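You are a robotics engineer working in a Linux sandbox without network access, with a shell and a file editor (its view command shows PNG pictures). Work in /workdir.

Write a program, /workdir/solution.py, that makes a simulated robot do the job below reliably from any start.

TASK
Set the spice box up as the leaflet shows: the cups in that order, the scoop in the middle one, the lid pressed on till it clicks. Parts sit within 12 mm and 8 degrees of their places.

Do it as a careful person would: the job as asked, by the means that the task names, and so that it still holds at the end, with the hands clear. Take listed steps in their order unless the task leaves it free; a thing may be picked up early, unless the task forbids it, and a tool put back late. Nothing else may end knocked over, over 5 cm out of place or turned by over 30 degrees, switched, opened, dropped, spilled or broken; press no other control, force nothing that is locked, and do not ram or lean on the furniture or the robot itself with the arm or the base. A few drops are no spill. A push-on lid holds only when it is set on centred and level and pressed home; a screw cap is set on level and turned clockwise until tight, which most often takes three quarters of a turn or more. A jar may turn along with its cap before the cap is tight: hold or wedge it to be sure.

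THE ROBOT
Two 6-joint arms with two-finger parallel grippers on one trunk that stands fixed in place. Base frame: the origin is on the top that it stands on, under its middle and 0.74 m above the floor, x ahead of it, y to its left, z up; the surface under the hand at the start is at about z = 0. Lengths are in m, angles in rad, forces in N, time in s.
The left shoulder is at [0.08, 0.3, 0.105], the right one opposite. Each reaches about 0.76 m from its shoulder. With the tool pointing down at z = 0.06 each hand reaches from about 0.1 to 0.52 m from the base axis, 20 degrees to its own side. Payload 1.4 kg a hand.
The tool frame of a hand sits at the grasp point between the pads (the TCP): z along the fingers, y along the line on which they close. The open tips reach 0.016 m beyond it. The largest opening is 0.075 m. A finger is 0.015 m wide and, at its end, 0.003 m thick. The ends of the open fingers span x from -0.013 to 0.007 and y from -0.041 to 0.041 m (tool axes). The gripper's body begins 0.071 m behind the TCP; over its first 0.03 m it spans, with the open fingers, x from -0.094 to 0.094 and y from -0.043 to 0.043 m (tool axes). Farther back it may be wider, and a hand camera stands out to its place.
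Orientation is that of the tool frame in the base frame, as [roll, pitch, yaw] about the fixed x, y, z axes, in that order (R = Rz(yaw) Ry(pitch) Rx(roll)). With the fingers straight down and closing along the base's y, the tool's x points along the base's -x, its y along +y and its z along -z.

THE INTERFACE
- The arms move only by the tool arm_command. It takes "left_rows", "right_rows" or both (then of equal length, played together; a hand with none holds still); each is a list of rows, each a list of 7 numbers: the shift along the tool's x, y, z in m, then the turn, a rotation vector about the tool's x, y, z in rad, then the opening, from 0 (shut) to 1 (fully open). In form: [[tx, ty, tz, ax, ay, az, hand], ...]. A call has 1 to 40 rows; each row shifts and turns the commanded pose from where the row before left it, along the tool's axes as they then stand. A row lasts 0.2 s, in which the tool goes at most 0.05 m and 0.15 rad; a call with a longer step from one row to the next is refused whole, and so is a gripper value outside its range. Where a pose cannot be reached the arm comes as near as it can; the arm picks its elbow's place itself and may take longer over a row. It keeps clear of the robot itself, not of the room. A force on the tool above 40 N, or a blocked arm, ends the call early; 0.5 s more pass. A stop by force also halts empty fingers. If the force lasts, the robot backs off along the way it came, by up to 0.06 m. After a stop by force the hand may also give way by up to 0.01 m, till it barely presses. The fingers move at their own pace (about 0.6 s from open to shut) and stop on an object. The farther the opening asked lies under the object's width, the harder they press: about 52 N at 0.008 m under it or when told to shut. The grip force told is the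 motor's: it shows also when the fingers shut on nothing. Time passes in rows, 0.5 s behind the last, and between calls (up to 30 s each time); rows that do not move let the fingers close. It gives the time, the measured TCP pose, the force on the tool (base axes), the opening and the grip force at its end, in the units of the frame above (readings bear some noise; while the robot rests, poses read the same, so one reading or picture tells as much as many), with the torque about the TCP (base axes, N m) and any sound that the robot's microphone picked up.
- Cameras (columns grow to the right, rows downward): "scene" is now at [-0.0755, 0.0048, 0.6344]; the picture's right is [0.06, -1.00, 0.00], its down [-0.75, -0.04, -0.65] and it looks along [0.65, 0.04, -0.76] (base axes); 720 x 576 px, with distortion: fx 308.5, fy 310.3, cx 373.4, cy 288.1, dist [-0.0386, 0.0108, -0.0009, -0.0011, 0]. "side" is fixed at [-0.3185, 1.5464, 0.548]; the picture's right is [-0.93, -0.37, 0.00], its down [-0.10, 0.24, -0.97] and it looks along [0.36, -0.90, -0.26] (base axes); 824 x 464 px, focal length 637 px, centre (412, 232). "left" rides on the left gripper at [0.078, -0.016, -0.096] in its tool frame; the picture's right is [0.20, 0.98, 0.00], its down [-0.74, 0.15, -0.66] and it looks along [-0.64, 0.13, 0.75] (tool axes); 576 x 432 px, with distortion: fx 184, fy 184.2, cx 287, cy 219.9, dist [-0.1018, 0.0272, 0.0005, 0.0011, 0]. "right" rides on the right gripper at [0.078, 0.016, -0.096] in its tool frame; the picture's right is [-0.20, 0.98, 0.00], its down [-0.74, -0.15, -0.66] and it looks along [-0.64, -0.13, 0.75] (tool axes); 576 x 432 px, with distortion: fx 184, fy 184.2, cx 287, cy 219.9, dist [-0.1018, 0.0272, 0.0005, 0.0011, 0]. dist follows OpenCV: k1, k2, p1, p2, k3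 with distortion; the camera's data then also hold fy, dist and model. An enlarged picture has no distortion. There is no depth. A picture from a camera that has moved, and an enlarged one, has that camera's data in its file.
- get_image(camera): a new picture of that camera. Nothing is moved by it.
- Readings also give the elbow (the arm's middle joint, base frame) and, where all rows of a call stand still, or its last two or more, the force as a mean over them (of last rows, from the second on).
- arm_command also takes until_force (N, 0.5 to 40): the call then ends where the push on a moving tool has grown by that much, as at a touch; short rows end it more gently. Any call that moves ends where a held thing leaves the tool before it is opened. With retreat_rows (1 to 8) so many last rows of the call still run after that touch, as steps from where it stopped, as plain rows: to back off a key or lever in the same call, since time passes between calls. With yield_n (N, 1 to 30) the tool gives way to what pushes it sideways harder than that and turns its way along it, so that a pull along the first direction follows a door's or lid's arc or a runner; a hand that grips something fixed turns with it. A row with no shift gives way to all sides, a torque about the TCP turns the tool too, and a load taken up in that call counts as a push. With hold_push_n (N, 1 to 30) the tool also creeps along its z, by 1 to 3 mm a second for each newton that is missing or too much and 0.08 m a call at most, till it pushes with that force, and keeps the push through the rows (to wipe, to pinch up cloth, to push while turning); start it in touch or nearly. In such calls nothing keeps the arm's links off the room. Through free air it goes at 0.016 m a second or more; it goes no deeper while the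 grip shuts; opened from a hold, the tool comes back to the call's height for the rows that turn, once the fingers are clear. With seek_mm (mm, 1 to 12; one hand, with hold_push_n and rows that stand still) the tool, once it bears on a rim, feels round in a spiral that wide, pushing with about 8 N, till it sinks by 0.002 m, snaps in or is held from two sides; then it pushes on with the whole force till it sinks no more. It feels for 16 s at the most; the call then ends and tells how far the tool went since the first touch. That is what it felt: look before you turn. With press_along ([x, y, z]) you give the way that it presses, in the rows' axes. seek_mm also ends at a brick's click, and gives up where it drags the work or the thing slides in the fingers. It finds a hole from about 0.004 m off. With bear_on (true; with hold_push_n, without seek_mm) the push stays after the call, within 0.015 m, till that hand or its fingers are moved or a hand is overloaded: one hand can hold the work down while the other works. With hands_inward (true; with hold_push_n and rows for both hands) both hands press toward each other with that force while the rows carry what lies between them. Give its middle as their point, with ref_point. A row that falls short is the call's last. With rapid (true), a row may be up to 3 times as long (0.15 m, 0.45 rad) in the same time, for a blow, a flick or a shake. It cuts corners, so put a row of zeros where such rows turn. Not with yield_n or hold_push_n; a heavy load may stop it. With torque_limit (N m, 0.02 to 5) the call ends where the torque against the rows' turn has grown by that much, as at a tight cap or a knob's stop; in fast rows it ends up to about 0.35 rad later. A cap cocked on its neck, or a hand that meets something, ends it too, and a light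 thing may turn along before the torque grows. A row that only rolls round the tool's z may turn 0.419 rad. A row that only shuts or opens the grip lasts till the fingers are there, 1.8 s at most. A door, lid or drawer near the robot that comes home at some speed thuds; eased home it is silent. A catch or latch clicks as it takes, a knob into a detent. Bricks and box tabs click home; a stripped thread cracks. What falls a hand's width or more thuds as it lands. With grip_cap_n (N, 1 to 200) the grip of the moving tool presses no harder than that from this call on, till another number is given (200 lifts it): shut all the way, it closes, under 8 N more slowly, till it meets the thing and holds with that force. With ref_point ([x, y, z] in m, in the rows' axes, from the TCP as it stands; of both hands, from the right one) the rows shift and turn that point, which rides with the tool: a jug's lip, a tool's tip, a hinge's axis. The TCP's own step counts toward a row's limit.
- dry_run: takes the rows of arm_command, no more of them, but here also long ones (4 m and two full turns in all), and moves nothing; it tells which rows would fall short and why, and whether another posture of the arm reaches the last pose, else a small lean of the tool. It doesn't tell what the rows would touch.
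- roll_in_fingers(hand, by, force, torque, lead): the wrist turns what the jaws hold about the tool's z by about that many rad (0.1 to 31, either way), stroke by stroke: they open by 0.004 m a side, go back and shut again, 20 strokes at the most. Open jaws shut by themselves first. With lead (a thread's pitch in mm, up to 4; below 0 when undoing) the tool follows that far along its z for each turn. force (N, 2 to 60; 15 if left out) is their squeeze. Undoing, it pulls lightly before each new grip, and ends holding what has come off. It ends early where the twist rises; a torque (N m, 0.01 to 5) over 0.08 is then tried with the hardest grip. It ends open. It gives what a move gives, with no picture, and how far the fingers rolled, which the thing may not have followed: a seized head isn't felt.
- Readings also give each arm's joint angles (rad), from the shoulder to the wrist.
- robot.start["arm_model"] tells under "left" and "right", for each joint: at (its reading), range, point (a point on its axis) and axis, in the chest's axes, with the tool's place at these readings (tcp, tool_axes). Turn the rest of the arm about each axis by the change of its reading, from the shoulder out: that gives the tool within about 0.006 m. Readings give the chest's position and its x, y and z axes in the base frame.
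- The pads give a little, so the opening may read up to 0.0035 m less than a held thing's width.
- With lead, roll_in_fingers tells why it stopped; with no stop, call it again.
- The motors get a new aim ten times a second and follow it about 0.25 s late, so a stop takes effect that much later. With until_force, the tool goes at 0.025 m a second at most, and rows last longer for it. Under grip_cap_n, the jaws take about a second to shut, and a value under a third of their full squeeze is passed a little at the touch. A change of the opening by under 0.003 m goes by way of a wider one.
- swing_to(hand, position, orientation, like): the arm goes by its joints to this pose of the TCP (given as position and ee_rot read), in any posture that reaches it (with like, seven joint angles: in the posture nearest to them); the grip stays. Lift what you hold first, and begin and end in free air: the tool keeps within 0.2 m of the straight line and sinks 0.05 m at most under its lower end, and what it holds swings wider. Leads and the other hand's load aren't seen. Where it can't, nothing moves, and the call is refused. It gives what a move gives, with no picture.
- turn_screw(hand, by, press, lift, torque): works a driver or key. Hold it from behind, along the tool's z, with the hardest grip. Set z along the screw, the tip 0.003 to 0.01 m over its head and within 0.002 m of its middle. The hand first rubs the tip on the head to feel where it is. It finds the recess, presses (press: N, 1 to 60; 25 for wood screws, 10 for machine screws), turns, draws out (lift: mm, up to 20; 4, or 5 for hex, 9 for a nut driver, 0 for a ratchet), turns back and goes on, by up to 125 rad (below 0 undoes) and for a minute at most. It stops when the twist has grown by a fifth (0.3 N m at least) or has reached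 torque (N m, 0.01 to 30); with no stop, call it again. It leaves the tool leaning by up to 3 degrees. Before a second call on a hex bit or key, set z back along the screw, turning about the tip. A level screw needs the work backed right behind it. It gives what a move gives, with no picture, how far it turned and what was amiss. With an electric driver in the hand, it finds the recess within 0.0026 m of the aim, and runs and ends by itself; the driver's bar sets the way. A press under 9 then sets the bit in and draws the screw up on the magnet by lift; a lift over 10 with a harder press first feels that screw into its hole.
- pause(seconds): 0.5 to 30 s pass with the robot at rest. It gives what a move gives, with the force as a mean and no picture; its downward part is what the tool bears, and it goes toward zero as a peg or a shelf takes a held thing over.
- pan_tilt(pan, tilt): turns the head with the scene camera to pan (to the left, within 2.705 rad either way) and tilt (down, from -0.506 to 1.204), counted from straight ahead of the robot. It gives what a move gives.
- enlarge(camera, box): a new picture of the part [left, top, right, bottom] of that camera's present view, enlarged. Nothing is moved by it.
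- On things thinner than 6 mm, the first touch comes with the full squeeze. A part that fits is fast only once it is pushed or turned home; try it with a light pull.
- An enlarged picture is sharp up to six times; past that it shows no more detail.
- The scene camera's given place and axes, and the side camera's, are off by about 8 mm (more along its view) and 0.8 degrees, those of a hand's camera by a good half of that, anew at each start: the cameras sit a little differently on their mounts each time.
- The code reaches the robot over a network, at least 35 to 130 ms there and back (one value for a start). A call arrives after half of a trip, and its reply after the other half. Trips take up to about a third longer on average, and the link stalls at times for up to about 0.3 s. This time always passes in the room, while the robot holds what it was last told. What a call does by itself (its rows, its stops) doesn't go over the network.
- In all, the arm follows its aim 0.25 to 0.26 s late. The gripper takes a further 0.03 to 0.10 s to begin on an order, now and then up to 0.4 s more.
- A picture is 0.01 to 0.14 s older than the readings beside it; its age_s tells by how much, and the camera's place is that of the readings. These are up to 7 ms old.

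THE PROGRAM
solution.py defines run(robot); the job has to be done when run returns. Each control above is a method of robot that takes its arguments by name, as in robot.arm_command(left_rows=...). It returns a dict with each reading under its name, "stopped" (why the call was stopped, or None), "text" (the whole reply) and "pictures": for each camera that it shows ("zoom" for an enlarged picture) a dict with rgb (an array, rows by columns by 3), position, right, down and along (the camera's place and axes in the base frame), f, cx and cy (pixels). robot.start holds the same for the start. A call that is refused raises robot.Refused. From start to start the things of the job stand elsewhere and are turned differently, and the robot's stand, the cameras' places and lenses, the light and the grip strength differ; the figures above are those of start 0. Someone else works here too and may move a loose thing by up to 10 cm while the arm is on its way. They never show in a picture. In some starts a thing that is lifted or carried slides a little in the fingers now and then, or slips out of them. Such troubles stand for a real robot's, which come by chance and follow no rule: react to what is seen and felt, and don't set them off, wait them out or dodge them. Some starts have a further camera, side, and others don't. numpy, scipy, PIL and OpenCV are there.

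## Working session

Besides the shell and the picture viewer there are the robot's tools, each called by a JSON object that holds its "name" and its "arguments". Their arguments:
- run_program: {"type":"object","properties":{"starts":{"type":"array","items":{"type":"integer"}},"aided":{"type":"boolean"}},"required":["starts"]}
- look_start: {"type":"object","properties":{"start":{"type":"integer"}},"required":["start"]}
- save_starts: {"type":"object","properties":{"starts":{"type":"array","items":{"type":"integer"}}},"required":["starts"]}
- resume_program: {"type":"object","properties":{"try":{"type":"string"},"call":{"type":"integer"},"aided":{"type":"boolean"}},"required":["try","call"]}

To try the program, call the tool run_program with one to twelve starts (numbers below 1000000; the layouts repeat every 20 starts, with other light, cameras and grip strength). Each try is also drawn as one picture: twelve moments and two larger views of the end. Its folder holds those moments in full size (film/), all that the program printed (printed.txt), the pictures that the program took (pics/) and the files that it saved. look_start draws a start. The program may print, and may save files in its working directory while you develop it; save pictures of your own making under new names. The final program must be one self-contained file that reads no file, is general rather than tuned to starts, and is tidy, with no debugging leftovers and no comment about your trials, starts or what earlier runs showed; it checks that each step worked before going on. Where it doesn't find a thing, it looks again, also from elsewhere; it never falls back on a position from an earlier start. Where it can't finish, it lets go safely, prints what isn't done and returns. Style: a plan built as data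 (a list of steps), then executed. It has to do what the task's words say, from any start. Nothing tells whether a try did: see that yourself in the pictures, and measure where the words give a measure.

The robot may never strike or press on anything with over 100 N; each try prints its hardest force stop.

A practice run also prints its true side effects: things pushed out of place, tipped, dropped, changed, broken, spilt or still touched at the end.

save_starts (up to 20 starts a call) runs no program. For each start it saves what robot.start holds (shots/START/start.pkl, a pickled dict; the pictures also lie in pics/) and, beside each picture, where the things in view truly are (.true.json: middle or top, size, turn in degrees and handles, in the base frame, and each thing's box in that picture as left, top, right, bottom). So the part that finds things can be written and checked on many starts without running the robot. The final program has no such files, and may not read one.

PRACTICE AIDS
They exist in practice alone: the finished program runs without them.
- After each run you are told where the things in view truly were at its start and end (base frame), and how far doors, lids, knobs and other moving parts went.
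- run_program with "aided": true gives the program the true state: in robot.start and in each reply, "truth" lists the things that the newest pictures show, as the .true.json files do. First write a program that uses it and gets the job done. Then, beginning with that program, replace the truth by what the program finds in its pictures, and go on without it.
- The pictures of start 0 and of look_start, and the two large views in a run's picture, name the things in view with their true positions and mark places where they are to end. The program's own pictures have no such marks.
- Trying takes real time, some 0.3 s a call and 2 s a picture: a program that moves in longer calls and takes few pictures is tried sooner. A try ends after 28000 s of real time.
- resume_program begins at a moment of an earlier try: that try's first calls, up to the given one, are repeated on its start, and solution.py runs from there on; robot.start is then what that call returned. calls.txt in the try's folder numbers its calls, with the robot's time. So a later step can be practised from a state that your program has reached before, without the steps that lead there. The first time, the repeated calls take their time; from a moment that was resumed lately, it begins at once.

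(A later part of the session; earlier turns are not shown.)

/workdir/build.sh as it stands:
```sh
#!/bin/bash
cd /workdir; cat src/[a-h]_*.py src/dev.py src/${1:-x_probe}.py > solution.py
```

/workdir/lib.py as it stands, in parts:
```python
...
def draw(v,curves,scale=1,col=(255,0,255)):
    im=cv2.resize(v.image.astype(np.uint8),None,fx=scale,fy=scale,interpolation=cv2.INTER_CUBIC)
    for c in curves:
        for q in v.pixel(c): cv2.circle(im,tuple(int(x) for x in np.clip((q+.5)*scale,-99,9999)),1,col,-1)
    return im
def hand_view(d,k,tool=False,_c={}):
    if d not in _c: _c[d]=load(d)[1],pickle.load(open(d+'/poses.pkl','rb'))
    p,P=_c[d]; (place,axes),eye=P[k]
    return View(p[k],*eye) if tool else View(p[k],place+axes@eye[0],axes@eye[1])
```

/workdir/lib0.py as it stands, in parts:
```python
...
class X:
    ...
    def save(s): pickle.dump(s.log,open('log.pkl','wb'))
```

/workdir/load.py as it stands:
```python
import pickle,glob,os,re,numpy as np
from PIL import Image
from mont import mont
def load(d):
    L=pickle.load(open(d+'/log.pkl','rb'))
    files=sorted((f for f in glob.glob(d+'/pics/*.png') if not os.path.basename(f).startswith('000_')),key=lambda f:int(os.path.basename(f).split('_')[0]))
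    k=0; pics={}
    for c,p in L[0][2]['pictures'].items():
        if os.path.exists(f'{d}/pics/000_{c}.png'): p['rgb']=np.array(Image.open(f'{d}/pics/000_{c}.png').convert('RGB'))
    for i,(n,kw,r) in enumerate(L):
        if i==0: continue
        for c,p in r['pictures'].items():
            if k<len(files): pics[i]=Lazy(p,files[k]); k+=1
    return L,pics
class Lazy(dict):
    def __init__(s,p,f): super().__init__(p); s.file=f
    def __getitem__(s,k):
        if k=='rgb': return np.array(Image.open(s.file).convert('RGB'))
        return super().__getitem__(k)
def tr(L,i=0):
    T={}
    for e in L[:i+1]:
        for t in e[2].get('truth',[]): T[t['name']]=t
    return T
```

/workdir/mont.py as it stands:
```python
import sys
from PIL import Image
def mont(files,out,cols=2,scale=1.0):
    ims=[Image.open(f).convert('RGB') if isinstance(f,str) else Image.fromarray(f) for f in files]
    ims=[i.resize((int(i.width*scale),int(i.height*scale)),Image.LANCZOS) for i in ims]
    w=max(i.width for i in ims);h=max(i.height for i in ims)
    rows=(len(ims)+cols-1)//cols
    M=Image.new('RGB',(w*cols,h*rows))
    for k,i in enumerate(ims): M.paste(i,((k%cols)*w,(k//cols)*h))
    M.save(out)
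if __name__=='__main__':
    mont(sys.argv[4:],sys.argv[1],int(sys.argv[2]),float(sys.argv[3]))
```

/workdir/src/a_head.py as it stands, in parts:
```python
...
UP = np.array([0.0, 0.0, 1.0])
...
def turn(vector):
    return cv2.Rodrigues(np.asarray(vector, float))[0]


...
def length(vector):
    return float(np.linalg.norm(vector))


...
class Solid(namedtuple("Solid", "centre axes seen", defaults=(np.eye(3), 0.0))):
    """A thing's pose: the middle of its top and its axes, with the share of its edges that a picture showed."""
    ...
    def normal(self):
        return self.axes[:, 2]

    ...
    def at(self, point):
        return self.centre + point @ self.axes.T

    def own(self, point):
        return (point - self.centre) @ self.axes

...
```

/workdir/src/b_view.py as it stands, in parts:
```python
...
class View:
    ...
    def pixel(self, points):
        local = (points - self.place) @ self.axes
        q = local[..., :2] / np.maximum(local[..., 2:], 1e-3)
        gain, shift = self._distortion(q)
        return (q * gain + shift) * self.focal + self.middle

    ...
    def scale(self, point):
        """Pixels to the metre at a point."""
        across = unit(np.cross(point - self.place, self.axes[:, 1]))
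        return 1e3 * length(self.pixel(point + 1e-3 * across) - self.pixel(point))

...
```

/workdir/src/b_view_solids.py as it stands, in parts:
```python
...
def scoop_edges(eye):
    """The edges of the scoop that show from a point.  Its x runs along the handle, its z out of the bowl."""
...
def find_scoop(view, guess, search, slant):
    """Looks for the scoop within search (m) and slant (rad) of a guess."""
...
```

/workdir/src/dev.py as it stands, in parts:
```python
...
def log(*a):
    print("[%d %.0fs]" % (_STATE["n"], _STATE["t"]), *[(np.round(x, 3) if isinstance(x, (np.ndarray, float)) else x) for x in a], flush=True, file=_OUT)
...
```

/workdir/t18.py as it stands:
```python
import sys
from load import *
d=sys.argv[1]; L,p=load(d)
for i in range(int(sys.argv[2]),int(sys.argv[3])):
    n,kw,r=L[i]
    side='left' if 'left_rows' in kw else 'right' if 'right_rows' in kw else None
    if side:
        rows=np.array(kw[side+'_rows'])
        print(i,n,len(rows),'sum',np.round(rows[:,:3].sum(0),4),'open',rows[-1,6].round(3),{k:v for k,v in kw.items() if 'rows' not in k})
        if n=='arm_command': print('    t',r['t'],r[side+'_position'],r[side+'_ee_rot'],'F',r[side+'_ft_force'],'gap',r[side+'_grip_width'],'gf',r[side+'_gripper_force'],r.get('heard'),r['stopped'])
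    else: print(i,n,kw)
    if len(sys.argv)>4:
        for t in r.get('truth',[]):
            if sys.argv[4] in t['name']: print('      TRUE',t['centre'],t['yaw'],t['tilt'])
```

```bash
cd /workdir && sed -n '/44 132s. TAKE/,/104 241s/p' runs/018_start10/log.txt | cut -c1-220 | head -30; sed -n '/503 408s. TAKE/,/530 454s/p' runs/018_start7/log.txt | cut -c1-220 | head; sed -n '/392 446s. TAKE/,/416 501s/p' runs/018_start1/log.txt | cut -c1-220 | head -12;  sed -n '/76 118s. TAKE/,/96 136s/p' runs/018_start1/log.txt | cut -c1-220 | head -5; sed -n '/26 18s. TAKE/,/85 130s/p' runs/018_start8/log.txt | cut -c1-220 | head -8
```

```text
[44 132s] TAKE turmeric right cost 6.4 tilt 40 yaw 60 Grip(cost=0, point=(0, 0, 0), depth=0.012, facing=None, slide=0, width=0.055, opening=0.072)
[47 174s]   sight tin 0.688 [ -5.05  -6.12 -10.33] [3.45 0.51] 0.31
[48 174s]   sight tin 0.688 [-0.18  0.15  0.05] [0.06 0.13] 0.414
[50 182s]   sight turmeric 0.948 [ 5.42  2.05 11.97] [ 0.29 -0.96]
[52 185s]   sight turmeric 0.656 [-2.46  2.76  1.13] [-0.17  0.26]
[54 187s]   sight turmeric 0.854 [ 0.01 -1.2  -0.71] [-0.19 -0.66]
[56 190s]   down turmeric short -0.958 [ 0.01 -0.54 -0.96]
[58 192s]     held turmeric 0.542 gap 54.4 [-2.73 -1.05  1.61] [-0.69  1.04 -0.  ] true [-2  2  1]
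[59 195s] DELIVER turmeric cost 0.0 yaw 10
[61 201s]   sight tin 0.573 [-0.77 -2.38 -0.06] [0.72 0.64] 0.403
[62 201s]     held turmeric 0.271 gap 54.4 [ 1.04  0.08 -1.36] [-0.32 -0.79 -0.  ] true [ 2 -2  1]
[62 201s] TROUBLE the turmeric does not show in the fingers
[73 208s]   survey cups [1.   1.   1.   0.97 1.   0.98] [0.07 0.07 0.02 0.06 0.08 0.04]
[74 208s]   survey lid 0.4272506 0.26348704 [ 0.06 -0.55  0.04]
[75 208s]   survey lid 0.42065355 0.4203861 [ 0.51 -0.27  0.1 ]
[76 208s]   survey lid 0.3896904 0.22 [ 0.26 -0.04  0.1 ]
[77 208s]   survey scoop 0.6867814 [ 0.64 -0.28 -0.03]
[89 225s]   survey cups [1.   1.   1.   0.99 0.98 1.  ] [0.05 0.07 0.03 0.06 0.08 0.04]
[90 225s]   survey lid 0.4226773 0.36391172 [ 0.58 -0.3   0.04]
[91 225s]   survey lid 0.3865843 0.23076923 [ 0.29 -0.05  0.05]
[92 225s]   survey lid 0.375885 0.23076923 [0.39 0.03 0.04]
[103 241s]   survey cups [1.   1.   1.   1.   0.99 0.91] [0.12 0.09 0.04 0.07 0.07 0.05]
[104 241s]   survey lid 0.8141599 0.77912897 [ 0.39 -0.47  0.04]
[503 408s] TAKE scoop right cost 8.3 tilt 20 yaw 273 Grip(cost=0, point=(0.02, 0, 0), depth=0.006, facing=3.141592653589793, slide=0, width=0.0075, opening=0.016)
[506 428s]   sight scoop 0.6510589 [-5.95 -8.4   8.63] [0.79 0.11]
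[508 433s]   sight scoop 0.50805193 [ 0.75  0.65 -0.19] [0.76 0.13]
[510 437s]   sight scoop 0.5275032 [-0.06 -0.24 -0.02] [ 0.68 -0.06]
[513 444s]   down scoop short 0.964 [-0.93  0.29  0.96]
[514 445s] TROUBLE the scoop is not in the fingers
[527 454s]   survey cups [1.   1.   1.   1.   1.   1.   0.99] [0.1  0.11 0.11 0.12 0.08 0.12 0.12]
[528 454s]   survey lid 0.8030099 0.7939863 [ 0.35 -0.16  0.03]
[529 454s]   survey scoop 0.4901301 [ 0.49 -0.05  0.16]
[530 454s]   survey scoop 0.6536796 [ 0.3  -0.35 -0.  ]
[392 446s] TAKE scoop right cost 17.4 tilt 20 yaw 98 Grip(cost=1.4, point=(0, 0, 0), depth=0.006, facing=np.float64(0.7853981633974483), slide=-0.004, width=0.024, opening=0.032)
[394 476s]   sight scoop 0.90895325 [  5.66 -20.11  -1.74] [-3.28 -1.47]
[396 482s]   sight scoop 0.684426 [ 1.89  8.69 -5.25] [-3.33 -3.22]
[398 484s]   sight scoop 0.69289094 [-0.24 -0.07  0.8 ] [-3.23 -3.07]
[400 489s] STOPPED stopped in row 2 (right hand): the force on the tool changed by as much as was asked; the commanded pose now lies on the row's line, as far along as the tool got
[401 490s] STOPPED stopped in row 2 (right hand): the force on the tool changed by as much as was asked; the commanded pose now lies on the row's line, as far along as the tool got
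[401 490s]   down scoop short 12.43 [-0.36  0.78 12.43]
[401 490s] TROUBLE the fingers met something beside the scoop
[414 501s]   survey cups [1.   1.   0.93 1.   1.   0.95 0.62] [0.13 0.11 0.28 0.11 0.07 0.03 0.04]
[415 501s]   survey lid 0.81781167 0.8168917 [ 0.4  -0.27  0.02]
[416 501s]   survey scoop 0.8607188 [ 0.23 -0.33 -0.01]
[76 118s] TAKE coconut left cost 0.3 tilt 20 yaw 20 Grip(cost=0, point=(0, 0, 0), depth=0.012, facing=None, slide=0, width=0.055, opening=0.072)
[78 125s]   sight coconut 1.0 [-3.86 -3.88  2.34] [ 0.02 -0.71]
[80 128s]   sight coconut 0.083 [ -9.64 -22.74   8.48] [-0.23  0.32]
[80 128s] TROUBLE the hand's camera does not find the coconut where it was
[94 136s]   survey cups [1.   1.   1.   0.99 0.98 0.85 0.94] [0.16 0.09 0.03 0.05 0.12 0.03 0.02]
[26 18s] TAKE turmeric left cost 4.0 tilt 20 yaw -10 Grip(cost=0, point=(0, 0, 0), depth=0.012, facing=None, slide=0, width=0.055, opening=0.072)
[29 69s]   sight tin 0.802 [-10.1  -13.53  14.58] [-0.21  1.75] 0.003
[30 69s]   sight tin 0.792 [-0.03 -0.18 -0.06] [-0.02 -0.01] 0.491
[32 76s]   sight turmeric 1.0 [ 3.35 10.63 -5.63] [ 0.35 -0.43]
[34 79s]   sight turmeric 0.083 [-20.1   -5.22   9.67] [-0.65 -0.15]
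[34 79s] TROUBLE the hand's camera does not find the turmeric where it was
[50 88s]   survey cups [1.   1.   1.   1.   1.   0.98 0.92] [0.14 0.12 0.12 0.04 0.08 0.07 0.1 ]
[51 88s]   survey lid 0.8240657 0.80080783 [ 0.4  -0.54  0.03]
```

```bash
cd /workdir && python - <<'E'
import json,glob
for s in range(20):
    T={}
    for f in glob.glob(f'shots/{s}/pics/*.true.json'):
        j=json.load(open(f)); 
        for t in (j if isinstance(j,list) else j.get('things',j.get('truth',[]))): T[t['name']]=t
    t=T.get('spice scoop'); tr=T.get('teal tray')
    print(s, t and (t['centre'],t['yaw'],t['tilt'],t['foot_top_z']), tr and (tr['centre'],tr['yaw'],tr['size']))
E
python - <<'E'
import sys; sys.path.insert(0,'/workdir')
import os; os.chdir('/workdir')
from load import *
ims=[]
for d,ks in (('runs/018_start1',(394,398,416)),('runs/018_start7',(506,510,530))):
    L,p=load(d)
    for k in ks: ims.append(p[k].file)
mont(ims,'m.png',3,0.7)
E
```

```text
0 ([0.221, -0.277, 0.008], 94.0, 57, [-0.011, 0.026]) ([0.361, -0.32, 0.006], -89.0, [0.28, 0.26, 0.012])
1 ([0.249, -0.338, 0.008], 52.0, 5, [-0.001, 0.016]) ([0.388, -0.322, 0.006], -89.0, [0.28, 0.26, 0.012])
2 ([0.221, -0.164, 0.006], 8.0, 0, [0.0, 0.012]) ([0.378, -0.237, 0.006], -91.0, [0.28, 0.26, 0.012])
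3 ([0.164, -0.219, 0.006], 155.0, 0, [0.0, 0.012]) ([0.392, -0.262, 0.006], -90.0, [0.28, 0.26, 0.012])
4 ([0.171, -0.233, 0.006], -110.0, 0, [0.0, 0.012]) ([0.385, -0.429, 0.006], -83.0, [0.28, 0.26, 0.012])
5 ([0.251, -0.204, 0.01], -126.0, 0, [0.004, 0.016]) ([0.363, -0.308, 0.006], -93.0, [0.28, 0.26, 0.012])
6 ([0.154, -0.162, 0.006], 82.0, 0, [0.0, 0.012]) ([0.378, -0.339, 0.006], -84.0, [0.28, 0.26, 0.012])
7 ([0.29, -0.321, 0.018], 93.0, 0, [0.012, 0.024]) ([0.369, -0.19, 0.006], -91.0, [0.28, 0.26, 0.012])
8 ([0.157, -0.503, 0.006], -179.0, 0, [0.0, 0.012]) ([0.372, -0.535, 0.006], -90.0, [0.28, 0.26, 0.012])
9 ([0.197, -0.216, 0.006], 105.0, 0, [0.0, 0.012]) ([0.365, -0.295, 0.006], -89.0, [0.28, 0.26, 0.012])
10 ([0.251, -0.606, 0.011], 165.0, 26, [-0.005, 0.027]) ([0.368, -0.495, 0.006], -86.0, [0.28, 0.26, 0.012])
11 ([0.326, -0.565, 0.006], -91.0, 0, [0.0, 0.012]) ([0.369, -0.35, 0.006], -90.0, [0.28, 0.26, 0.012])
12 ([0.447, -0.531, 0.006], -29.0, 0, [0.0, 0.012]) ([0.342, -0.338, 0.006], -95.0, [0.28, 0.26, 0.012])
13 ([0.265, -0.566, 0.01], 47.0, 0, [0.004, 0.016]) ([0.289, -0.451, 0.006], -81.0, [0.28, 0.26, 0.012])
14 ([0.17, -0.196, 0.006], -63.0, 0, [0.0, 0.012]) ([0.369, -0.329, 0.006], -92.0, [0.28, 0.26, 0.012])
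15 ([0.264, -0.602, 0.006], -65.0, 0, [0.0, 0.012]) ([0.345, -0.4, 0.006], -91.0, [0.28, 0.26, 0.012])
16 ([0.202, -0.393, 0.006], 37.0, 0, [0.0, 0.012]) ([0.383, -0.329, 0.006], -86.0, [0.28, 0.26, 0.012])
17 ([0.242, -0.374, 0.01], -178.0, 0, [0.004, 0.016]) ([0.371, -0.321, 0.006], -99.0, [0.28, 0.26, 0.012])
18 ([0.192, -0.401, 0.007], 83.0, 41, [-0.011, 0.025]) ([0.329, -0.342, 0.006], -88.0, [0.28, 0.26, 0.012])
19 ([0.226, -0.384, 0.01], -118.0, 0, [0.004, 0.016]) ([0.341, -0.429, 0.006], -92.0, [0.28, 0.26, 0.012])
```

View /workdir/m.png

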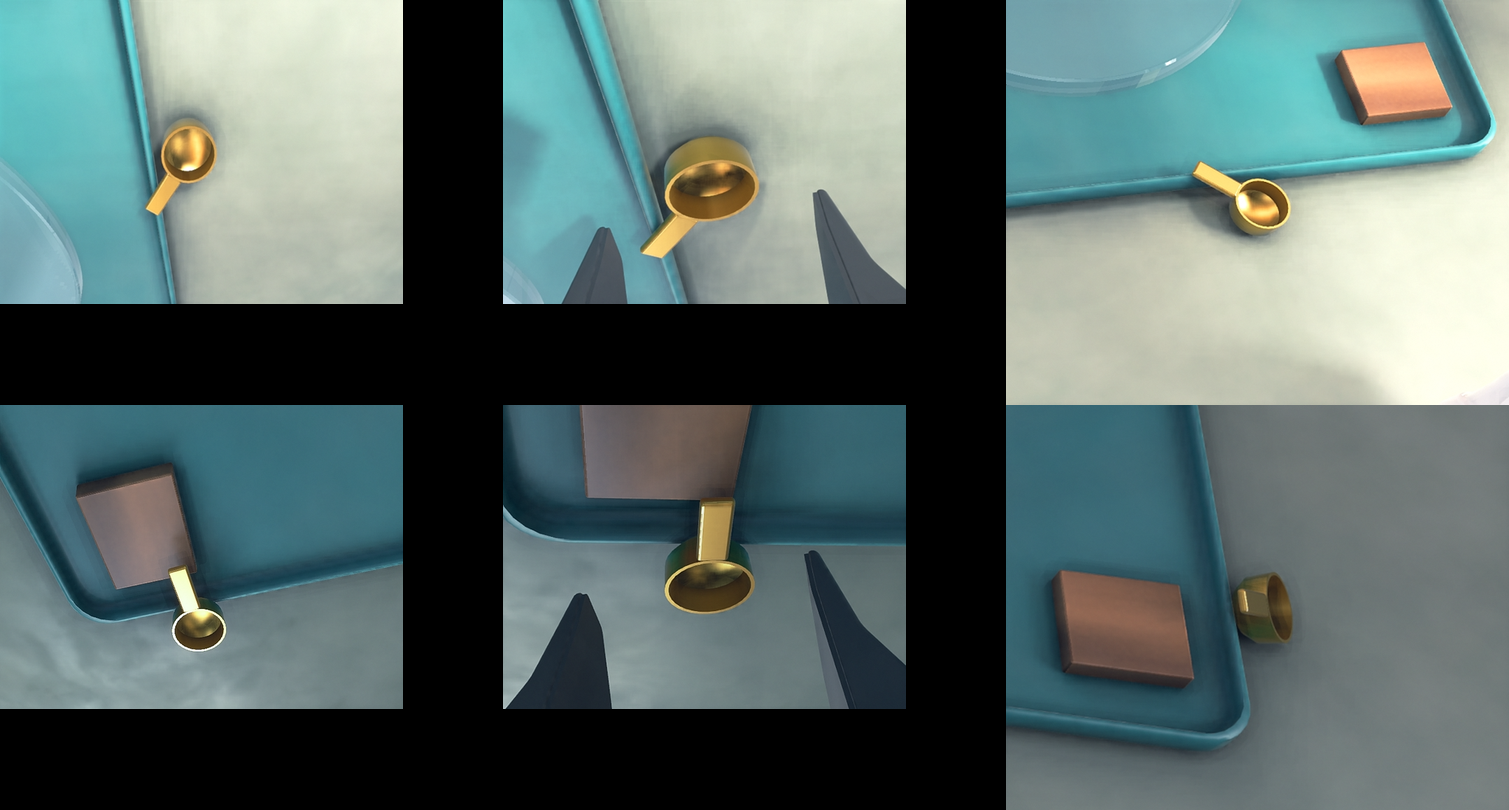

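```bash
cd /workdir && python t18.py runs/018_start1 393 404 scoop; python t18.py runs/018_start1 540 545 scoop;  python t18.py runs/018_start7 507 517 scoop
```

```text
393 arm_command 34 sum [-0.1576  0.3282  0.1498] open 0.667 {}
    t 476.5 [0.2381, -0.3364, 0.1225] [-3.136, 0.36, -1.429] F [1.4, -0.3, -0.1] gap 0.0502 gf 0.0 None None
      TRUE [0.249, -0.338, 0.008] 52.0 5
394 enlarge {'camera': 'right', 'box': [206, 57, 372, 182]}
      TRUE [0.249, -0.338, 0.008] 52.0 5
395 arm_command 12 sum [ 0.0473 -0.0011  0.0696] open 0.667 {}
    t 481.9 [0.2394, -0.3564, 0.0408] [3.108, 0.349, -1.51] F [0.2, 0.3, 0.3] gap 0.0502 gf 0.1 None None
      TRUE [0.249, -0.338, 0.008] 52.0 5
396 enlarge {'camera': 'right', 'box': [224, 137, 352, 233]}
      TRUE [0.249, -0.338, 0.008] 52.0 5
397 arm_command 6 sum [-0.0059 -0.0041  0.0078] open 0.667 {}
    t 484.5 [0.242, -0.3471, 0.0353] [3.128, 0.373, -1.482] F [1.0, -1.5, 0.9] gap 0.0502 gf 0.0 None None
      TRUE [0.249, -0.338, 0.008] 52.0 5
398 enlarge {'camera': 'right', 'box': [225, 135, 354, 232]}
      TRUE [0.249, -0.338, 0.008] 52.0 5
399 arm_command 1 sum [0. 0. 0.] open 0.427 {}
    t 487.4 [0.2427, -0.3473, 0.0352] [3.131, 0.368, -1.48] F [0.1, 0.8, 0.2] gap 0.0335 gf 0.1 None None
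      TRUE [0.249, -0.338, 0.008] 52.0 5
400 arm_command 5 sum [ 0.0073 -0.0001  0.0177] open 0.427 {'until_force': 12}
    t 488.7 [0.2423, -0.3467, 0.0286] [3.123, 0.372, -1.481] F [-0.9, 0.1, 2.4] gap 0.0319 gf 0.1 None stopped in row 2 (right hand): the force on the tool changed by as much as was asked; the commanded pose now lies on the row's line, as far along as the tool got
      TRUE [0.249, -0.338, 0.008] 52.0 5
401 arm_command 5 sum [ 0.0055 -0.0004  0.0113] open 0.427 {'until_force': 12}
    t 489.8 [0.2423, -0.347, 0.0285] [3.124, 0.375, -1.482] F [-0.8, 0.7, 3.6] gap 0.0319 gf 0.0 None stopped in row 2 (right hand): the force on the tool changed by as much as was asked; the commanded pose now lies on the row's line, as far along as the tool got
      TRUE [0.249, -0.338, 0.008] 52.0 5
402 arm_command 1 sum [0. 0. 0.] open 0.505 {}
    t 490.8 [0.2415, -0.3466, 0.0287] [3.117, 0.377, -1.485] F [-1.2, -0.3, -0.5] gap 0.0377 gf 0.1 None None
      TRUE [0.249, -0.338, 0.008] 52.0 5
403 arm_command 10 sum [-0.0334  0.0012 -0.0856] open 0.505 {}
    t 493.4 [0.2437, -0.3479, 0.119] [3.133, 0.366, -1.487] F [0.2, 0.4, -0.5] gap 0.0377 gf 0.0 None None
      TRUE [0.249, -0.338, 0.008] 52.0 5
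540 enlarge {'camera': 'right', 'box': [223, 131, 353, 228]}
      TRUE [0.249, -0.338, 0.008] 52.0 5
541 arm_command 1 sum [0. 0. 0.] open 0.427 {}
    t 553.1 [0.2416, -0.345, 0.0364] [3.115, 0.37, -1.485] F [-1.5, 1.4, -0.6] gap 0.0317 gf 0.1 None None
      TRUE [0.249, -0.338, 0.008] 52.0 5
542 arm_command 5 sum [ 0.0063 -0.0009  0.0179] open 0.427 {'until_force': 12}
    t 554.5 [0.2414, -0.3448, 0.0287] [3.124, 0.368, -1.482] F [-1.8, 0.2, 0.0] gap 0.0317 gf 0.1 None stopped in row 2 (right hand): the force on the tool changed by as much as was asked; the commanded pose now lies on the row's line, as far along as the tool got
      TRUE [0.249, -0.338, 0.008] 52.0 5
543 arm_command 4 sum [ 0.0036 -0.001   0.0106] open 0.427 {'until_force': 12}
    t 555.6 [0.2415, -0.3443, 0.0285] [3.124, 0.368, -1.48] F [-1.3, 0.8, 4.3] gap 0.0317 gf 0.1 None stopped in row 1 (right hand): the force on the tool changed by as much as was asked; the commanded pose now lies on the row's line, as far along as the tool got
      TRUE [0.249, -0.338, 0.008] 52.0 5
544 arm_command 1 sum [0. 0. 0.] open 0.503 {}
    t 557.3 [0.2402, -0.3442, 0.0286] [3.119, 0.368, -1.482] F [0.3, -1.7, 0.7] gap 0.0377 gf 0.2 None None
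      TRUE [0.249, -0.338, 0.008] 51.0 5
507 arm_command 11 sum [ 0.0155 -0.0203  0.0639] open 0.667 {}
    t 432.7 [0.2795, -0.3112, 0.0572] [3.084, 0.393, 1.901] F [0.2, -0.8, 1.5] gap 0.0495 gf 0.0 None None
      TRUE [0.29, -0.321, 0.018] 93.0 0
508 enlarge {'camera': 'right', 'box': [232, 148, 346, 233]}
      TRUE [0.29, -0.321, 0.018] 93.0 0
509 arm_command 6 sum [0.0006 0.0043 0.0011] open 0.667 {}
    t 436.8 [0.2841, -0.3095, 0.0564] [3.08, 0.382, 1.873] F [1.0, 0.9, 1.2] gap 0.0495 gf 0.1 None None
      TRUE [0.29, -0.321, 0.018] 93.0 0
510 enlarge {'camera': 'right', 'box': [229, 150, 342, 235]}
      TRUE [0.29, -0.321, 0.018] 93.0 0
511 arm_command 1 sum [0. 0. 0.] open 0.213 {}
    t 440.2 [0.2851, -0.31, 0.0558] [3.082, 0.388, 1.875] F [0.8, -0.6, 0.2] gap 0.0183 gf 0.1 None None
      TRUE [0.29, -0.321, 0.018] 93.0 0
512 arm_command 5 sum [ 0.0081 -0.0025  0.0179] open 0.213 {'until_force': 12}
    t 442.2 [0.2824, -0.3094, 0.0378] [3.082, 0.388, 1.876] F [0.3, 0.4, 6.1] gap 0.0161 gf 0.0 None None
      TRUE [0.29, -0.321, 0.017] 94.0 21
513 arm_command 4 sum [0.0001 0.0009 0.0019] open 0.213 {'until_force': 12}
    t 443.6 [0.2827, -0.3093, 0.037] [3.088, 0.387, 1.876] F [-2.5, -0.6, 11.1] gap 0.016 gf 0.1 None None
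      TRUE [0.291, -0.321, 0.016] 94.0 21
514 arm_command 1 sum [0. 0. 0.] open 0.0 {'grip_cap_n': 15}
    t 445.0 [0.2863, -0.3073, 0.0375] [3.072, 0.373, 1.868] F [-0.9, 1.8, 9.2] gap 0.0003 gf 29.5 None None
      TRUE [0.29, -0.321, 0.017] 100.0 21
515 arm_command 1 sum [0. 0. 0.] open 0.084 {}
    t 445.9 [0.2867, -0.3062, 0.0373] [3.068, 0.377, 1.871] F [-0.4, 0.0, 7.0] gap 0.0061 gf 0.1 None None
      TRUE [0.29, -0.321, 0.017] 101.0 21
516 arm_command 9 sum [-0.0328  0.0047 -0.0809] open 0.084 {}
    t 448.3 [0.2851, -0.3081, 0.1209] [3.082, 0.382, 1.876] F [0.3, 0.0, -0.3] gap 0.0061 gf 0.2 None None
      TRUE [0.287, -0.331, 0.016] 117.0 47
```

```bash
cd /workdir && cat > t19.py <<'E'
from lib import *
import time
out=[]
for d,ks,g in (('runs/018_start1',(394,396,398),Solid(np.array([.243-.019,-.346+.03,.013]),turn(np.radians(52)*UP))),('runs/018_start7',(506,508,510),Solid(np.array([.3,-.333,.014]),turn(np.radians(93)*UP)))):
    for i,k in enumerate(ks):
        v=hand_view(d,k)
        f=find_scoop(v,g,*((0.03,1.3) if i==0 else (0.012,0.15)))
        print(d,k,f.seen,f.centre*1000,np.degrees(f.yaw),np.degrees(f.normal[:2]),'cam',v.place*1000,'dist',length(f.centre-v.place)*1000)
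        g=f
        pts,_=scoop_edges(f.own(v.place))
        im=draw(v,[f.at(pts)],3)
        c=(v.pixel(f.at(np.array([.01,0,-.003])))*3).astype(int); h=int(v.scale(f.centre)*.032*3)
        crop=cv2.getRectSubPix(im,(2*h,2*h),tuple(map(float,c)))
        out.append(cv2.resize(crop,(520,520),interpolation=cv2.INTER_AREA))
Image.fromarray(np.vstack([np.hstack(out[:3]),np.hstack(out[3:])])).save('m.png')
E
python t19.py
```

```text
runs/018_start1 394 0.9164108 [ 229.0274 -336.1798   12.3279] 49.980600882403515 [-3.2948 -1.4248] cam [ 226.3555 -434.3205  187.2844] dist 200.62036208451772
runs/018_start1 396 0.6845549 [ 230.9133 -327.4464    7.0096] 49.6533042673417 [-3.2845 -3.2384] cam [ 222.6485 -453.5746  107.2481] dist 161.3207197261582
runs/018_start1 398 0.6929585 [ 230.6762 -327.518     7.8211] 49.84263294865232 [-3.1773 -3.0954] cam [ 226.6201 -445.9372   98.8566] dist 149.42235909616406
runs/018_start7 506 0.8842981 [ 294.2085 -342.2435   22.0991] 94.49657577990651 [0.7916 0.2374] cam [ 313.6869 -195.3719  189.7469] dist 223.73298717502013
runs/018_start7 508 0.60806584 [ 296.9092 -346.4411   17.9919] 95.65605025227444 [-0.9831 -0.4393] cam [ 259.2711 -207.3122  122.5501] dist 178.0614796630228
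runs/018_start7 510 0.75081545 [ 295.0819 -342.0479   21.9153] 94.63322944739187 [0.597  0.4312] cam [ 266.9071 -205.6932  122.9478] dist 172.02912831150522
```

View /workdir/m.png

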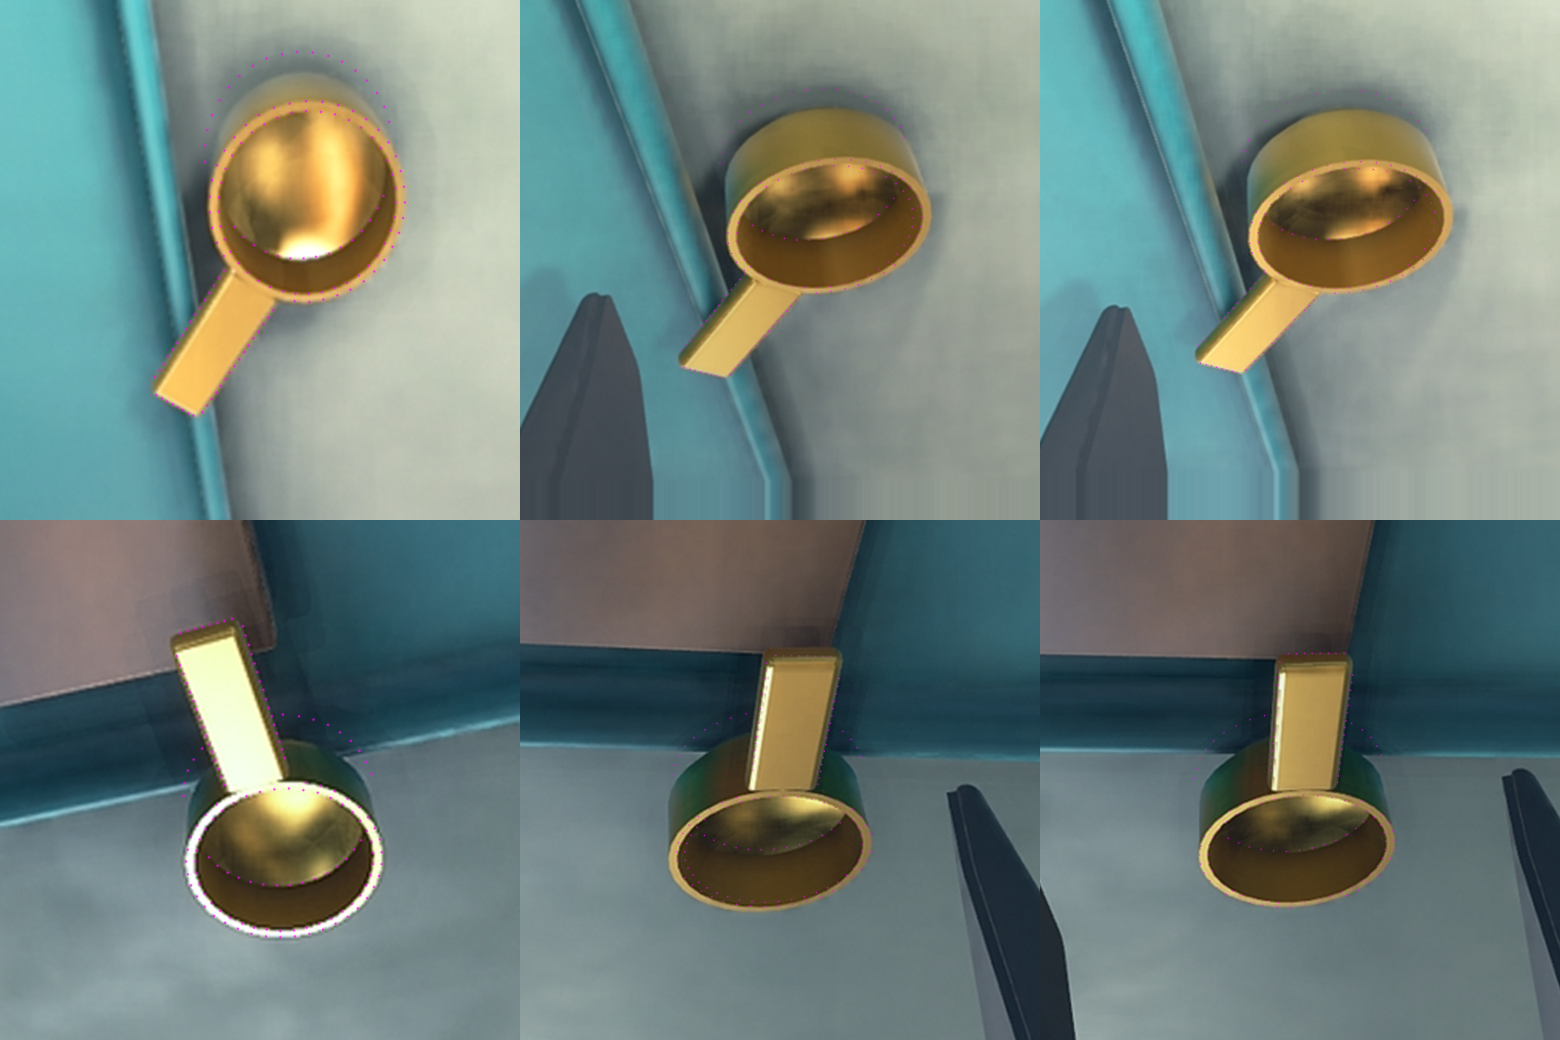

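```bash
cd /workdir
cat > src/x_slip.py <<'E'
def run(robot):
    def tr(r):
        for t in r.get("truth", []):
            if "mustard" in t["name"]: return t["centre"], t["yaw"], t["tilt"]
    def cmd(rows, **k):
        r = robot.arm_command(left_rows=rows, **k)
        log(r["t"], r["left_position"], r["left_grip_width"], r["left_gripper_force"], tr(r), r.get("heard"), r["stopped"])
        return r
    up = np.array([-0.0414, 0.0003, -0.0669]) / 0.0787
    cmd([[0, 0, 0, 0, 0, 0, 0]], grip_cap_n=25)
    for k in range(8):
        if cmd([[*(0.01 * up), 0, 0, 0, 0]])["stopped"]: break
    for k in range(3): cmd([[0, 0, 0, 0, 0, 0, 0]])
E
./build.sh x_slip; grep -n -E "^ ?(190|191|192|193)\b" runs/018_start8/calls.txt | cut -c1-200
```

```text
190:190 442.2 s arm_command
191:191 444.4 s arm_command
192:192 446.0 s arm_command
193:193 446.0 s enlarge
```

{"name": "resume_program", "arguments": {"try": "018_start8", "call": 191, "aided": true}}

```text
start 8: the program ran to its end; ended at 454 s after 11 calls; force stops 0; side effects: cup mustard seed on the floor; picture: runs/019_start8/film.png
truly, at the start (base frame, m): round spice tin middle [0.345, -0.274, 0.025], turned -90.0 degrees; turmeric cup middle [0.402, 0.215, 0.021], turned 44.0 degrees; red chilli cup middle [0.323, 0.105, 0.025], turned -178.0 degrees; coconut cup middle [0.176, -0.086, 0.021], turned -17.0 degrees; mustard seed cup middle [0.546, 0.073, 0.021], turned -165.0 degrees; pink salt cup middle [0.447, 0.021, 0.025], turned 93.0 degrees; cardamom cup middle [0.118, 0.025, 0.021], turned -24.0 degrees; cumin cup middle [0.459, -0.068, 0.025], turned 162.0 degrees; spice scoop middle [0.157, -0.503, 0.006], turned -179.0 degrees; spice tin lid middle [0.385, -0.536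, 0.023], turned 2.0 degrees; leaflet middle [0.637, -0.296, 0.133], turned -92.0 degrees; teal tray middle [0.372, -0.535, 0.006], turned -90.0 degrees; blue tray middle [0.369, 0.035, 0.006], turned -90.0 degrees
truly, at the end (base frame, m): round spice tin middle [0.345, -0.274, 0.025], turned -90.0 degrees; turmeric cup middle [0.344, -0.273, 0.025], turned -26.0 degrees; red chilli cup middle [0.401, -0.276, 0.025], turned 125.0 degrees; coconut cup middle [0.37, -0.326, 0.025], turned -147.0 degrees; mustard seed cup middle [0.51, 0.719, -0.682], turned 28.0 degrees; pink salt cup middle [0.447, 0.021, 0.025], turned 93.0 degrees; cardamom cup middle [0.118, 0.025, 0.021], turned -24.0 degrees; cumin cup middle [0.459, -0.068, 0.025], turned 162.0 degrees; spice scoop middle [0.157, -0.503, 0.006], turned -179.0 degrees; spice tin lid middle [0.385, -0.536, 0.023], turned 2.0 degrees; blue tray middle [0.369, 0.035, 0.006], turned -90.0 degrees; leaflet middle [0.637, -0.296, 0.133], turned -92.0 degrees
```

```bash
cd /workdir && cat runs/019_start8/log.txt
```

```text
[0 0s] 446.0 [0.5382, 0.0719, 0.0455] 0.055 22.7 ([0.546, 0.073, 0.021], -164.0, 0) None None
[0 0s] 446.7 [0.5392, 0.0718, 0.0555] 0.055 22.4 ([0.547, 0.073, 0.031], -164.0, 0) None None
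[0 0s] 447.5 [0.5384, 0.0726, 0.0642] 0.055 22.9 ([0.546, 0.073, 0.039], -164.0, 0) None None
[0 0s] 448.3 [0.5384, 0.0723, 0.0752] 0.055 22.5 ([0.546, 0.073, 0.05], -164.0, 0) None None
[0 0s] 449.1 [0.5391, 0.0718, 0.0855] 0.055 22.3 ([0.547, 0.072, 0.061], -165.0, 0) None None
[0 0s] 449.8 [0.5387, 0.0723, 0.0955] 0.055 22.9 ([0.546, 0.073, 0.071], -165.0, 0) None None
[0 0s] 451.1 [0.5391, 0.0721, 0.1089] 0.041 0.1 ([0.609, 0.053, 0.029], 79.0, 85) None None
[0 0s] 451.8 [0.5394, 0.072, 0.1097] 0.025 0.0 ([0.629, 0.175, 0.028], -99.0, 89) None stopped in row 1 (left hand): the held thing left the tool; the commanded pose is now the measured one
[0 0s] 452.6 [0.5394, 0.0719, 0.1093] 0.012 0.1 ([0.629, 0.287, 0.028], -86.0, 89) None None
[0 0s] 453.4 [0.5389, 0.0722, 0.1073] 0.0 44.9 ([0.623, 0.386, 0.022], 95.0, 93) None None
[0 0s] 454.1 [0.5389, 0.0722, 0.1074] 0.0 44.4 ([0.522, 0.693, -0.692], 62.0, 136) thud, thud None
```

```bash
cd /workdir && sed -i 's/grip_cap_n=25/grip_cap_n=8/' src/x_slip.py && ./build.sh x_slip
```

```text
(no output)
```

{"name": "resume_program", "arguments": {"try": "018_start8", "call": 191, "aided": true}}

```text
start 8: the program ran to its end; ended at 455 s after 12 calls; force stops 0; side effects: cup mustard seed is still touched; picture: runs/020_start8/film.png
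truly, at the start (base frame, m): round spice tin middle [0.345, -0.274, 0.025], turned -90.0 degrees; turmeric cup middle [0.402, 0.215, 0.021], turned 44.0 degrees; red chilli cup middle [0.323, 0.105, 0.025], turned -178.0 degrees; coconut cup middle [0.176, -0.086, 0.021], turned -17.0 degrees; mustard seed cup middle [0.546, 0.073, 0.021], turned -165.0 degrees; pink salt cup middle [0.447, 0.021, 0.025], turned 93.0 degrees; cardamom cup middle [0.118, 0.025, 0.021], turned -24.0 degrees; cumin cup middle [0.459, -0.068, 0.025], turned 162.0 degrees; spice scoop middle [0.157, -0.503, 0.006], turned -179.0 degrees; spice tin lid middle [0.385, -0.536, 0.023], turned 2.0 degrees; leaflet middle [0.637, -0.296, 0.133], turned -92.0 degrees; teal tray middle [0.372, -0.535, 0.006], turned -90.0 degrees; blue tray middle [0.369, 0.035, 0.006], turned -90.0 degrees
truly, at the end (base frame, m): round spice tin middle [0.345, -0.274, 0.025], turned -90.0 degrees; turmeric cup middle [0.344, -0.273, 0.025], turned -26.0 degrees; red chilli cup middle [0.401, -0.276, 0.025], turned 125.0 degrees; coconut cup middle [0.37, -0.326, 0.025], turned -147.0 degrees; mustard seed cup middle [0.546, 0.073, 0.104], turned -165.0 degrees; pink salt cup middle [0.447, 0.021, 0.025], turned 93.0 degrees; cardamom cup middle [0.118, 0.025, 0.021], turned -24.0 degrees; cumin cup middle [0.459, -0.068, 0.025], turned 162.0 degrees; spice scoop middle [0.157, -0.503, 0.006], turned -179.0 degrees; spice tin lid middle [0.385, -0.536, 0.023], turned 2.0 degrees; blue tray middle [0.369, 0.035, 0.006], turned -90.0 degrees; leaflet middle [0.637, -0.296, 0.133], turned -92.0 degrees
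```

```bash
cd /workdir && cat runs/020_start8/log.txt; sed -i 's/    cmd(\[\[0, 0, 0, 0, 0, 0, 0\]\], grip_cap_n=8)/    cmd([[*(-0.015 * up), 0, 0, 0, 0.96]] + [[0, 0, 0, 0, 0, 0, 0.96]] * 2); cmd([[0, 0, 0, 0, 0, 0, 0]], grip_cap_n=25)/' src/x_slip.py && ./build.sh x_slip
```

```text
[0 0s] 446.4 [0.5387, 0.0721, 0.0461] 0.056 12.0 ([0.546, 0.073, 0.021], -164.0, 0) None None
[0 0s] 447.3 [0.5387, 0.0719, 0.0542] 0.056 11.6 ([0.546, 0.073, 0.029], -164.0, 0) None None
[0 0s] 448.1 [0.5391, 0.0721, 0.0656] 0.056 12.1 ([0.546, 0.073, 0.04], -164.0, 0) None None
[0 0s] 448.9 [0.5382, 0.072, 0.0754] 0.056 11.6 ([0.546, 0.073, 0.05], -164.0, 0) None None
[0 0s] 449.6 [0.5382, 0.0721, 0.0848] 0.056 11.4 ([0.546, 0.073, 0.059], -165.0, 0) None None
[0 0s] 450.4 [0.5394, 0.072, 0.0973] 0.056 11.9 ([0.546, 0.072, 0.073], -165.0, 0) None None
[0 0s] 451.1 [0.5383, 0.0722, 0.1079] 0.056 11.6 ([0.546, 0.073, 0.084], -165.0, 0) None None
[0 0s] 451.9 [0.538, 0.0726, 0.1175] 0.056 11.7 ([0.545, 0.073, 0.093], -165.0, 0) None None
[0 0s] 452.7 [0.5381, 0.0722, 0.1284] 0.056 11.5 ([0.546, 0.073, 0.104], -165.0, 1) None None
[0 0s] 453.5 [0.5381, 0.0722, 0.1284] 0.056 11.3 ([0.546, 0.073, 0.104], -165.0, 1) None None
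[0 0s] 454.2 [0.5381, 0.0722, 0.1284] 0.056 11.7 ([0.546, 0.073, 0.104], -165.0, 1) None None
[0 0s] 455.0 [0.5381, 0.0721, 0.1284] 0.056 12.0 ([0.546, 0.073, 0.104], -165.0, 1) None None
```

{"name": "resume_program", "arguments": {"try": "018_start8", "call": 191, "aided": true}}

```text
start 8: the program ran to its end; ended at 456 s after 13 calls; force stops 0; side effects: cup mustard seed is still touched; picture: runs/021_start8/film.png
truly, at the start (base frame, m): round spice tin middle [0.345, -0.274, 0.025], turned -90.0 degrees; turmeric cup middle [0.402, 0.215, 0.021], turned 44.0 degrees; red chilli cup middle [0.323, 0.105, 0.025], turned -178.0 degrees; coconut cup middle [0.176, -0.086, 0.021], turned -17.0 degrees; mustard seed cup middle [0.546, 0.073, 0.021], turned -165.0 degrees; pink salt cup middle [0.447, 0.021, 0.025], turned 93.0 degrees; cardamom cup middle [0.118, 0.025, 0.021], turned -24.0 degrees; cumin cup middle [0.459, -0.068, 0.025], turned 162.0 degrees; spice scoop middle [0.157, -0.503, 0.006], turned -179.0 degrees; spice tin lid middle [0.385, -0.536, 0.023], turned 2.0 degrees; leaflet middle [0.637, -0.296, 0.133], turned -92.0 degrees; teal tray middle [0.372, -0.535, 0.006], turned -90.0 degrees; blue tray middle [0.369, 0.035, 0.006], turned -90.0 degrees
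truly, at the end (base frame, m): round spice tin middle [0.345, -0.274, 0.025], turned -90.0 degrees; turmeric cup middle [0.344, -0.273, 0.025], turned -26.0 degrees; red chilli cup middle [0.401, -0.276, 0.025], turned 125.0 degrees; coconut cup middle [0.37, -0.326, 0.025], turned -147.0 degrees; mustard seed cup middle [0.545, 0.073, 0.1], turned -164.0 degrees; pink salt cup middle [0.447, 0.021, 0.025], turned 93.0 degrees; cardamom cup middle [0.118, 0.025, 0.021], turned -24.0 degrees; cumin cup middle [0.459, -0.068, 0.025], turned 162.0 degrees; spice scoop middle [0.157, -0.503, 0.006], turned -179.0 degrees; spice tin lid middle [0.385, -0.536, 0.023], turned 2.0 degrees; blue tray middle [0.369, 0.035, 0.006], turned -90.0 degrees; leaflet middle [0.637, -0.296, 0.133], turned -92.0 degrees
```

```bash
cd /workdir && cat runs/021_start8/log.txt
```

```text
[0 0s] 445.6 [0.5394, 0.0712, 0.0356] 0.072 0.1 ([0.546, 0.073, 0.021], -165.0, 0) None None
[0 0s] 447.3 [0.5393, 0.072, 0.0342] 0.055 23.1 ([0.546, 0.073, 0.021], -164.0, 0) None None
[0 0s] 448.1 [0.5383, 0.0721, 0.0402] 0.055 23.1 ([0.545, 0.074, 0.026], -164.0, 0) None None
[0 0s] 448.9 [0.5382, 0.0726, 0.05] 0.055 23.8 ([0.545, 0.074, 0.036], -164.0, 0) None None
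[0 0s] 449.6 [0.5383, 0.0722, 0.0591] 0.055 22.9 ([0.545, 0.073, 0.045], -164.0, 0) None None
[0 0s] 450.4 [0.5387, 0.0726, 0.069] 0.055 23.0 ([0.545, 0.073, 0.055], -164.0, 0) None None
[0 0s] 451.2 [0.5383, 0.0722, 0.0802] 0.055 23.2 ([0.545, 0.073, 0.066], -164.0, 0) None None
[0 0s] 451.9 [0.5381, 0.0727, 0.0901] 0.055 22.6 ([0.545, 0.073, 0.076], -164.0, 0) None None
[0 0s] 452.7 [0.5387, 0.0723, 0.103] 0.055 23.2 ([0.546, 0.073, 0.09], -164.0, 0) None None
[0 0s] 453.5 [0.5382, 0.0724, 0.1131] 0.055 23.2 ([0.545, 0.073, 0.1], -164.0, 0) None None
[0 0s] 454.2 [0.5382, 0.0724, 0.1132] 0.055 23.2 ([0.545, 0.073, 0.1], -164.0, 0) None None
[0 0s] 455.0 [0.5383, 0.0724, 0.1132] 0.055 23.0 ([0.545, 0.073, 0.1], -164.0, 0) None None
[0 0s] 455.8 [0.5383, 0.0724, 0.1132] 0.055 22.8 ([0.545, 0.073, 0.1], -164.0, 0) None None
```

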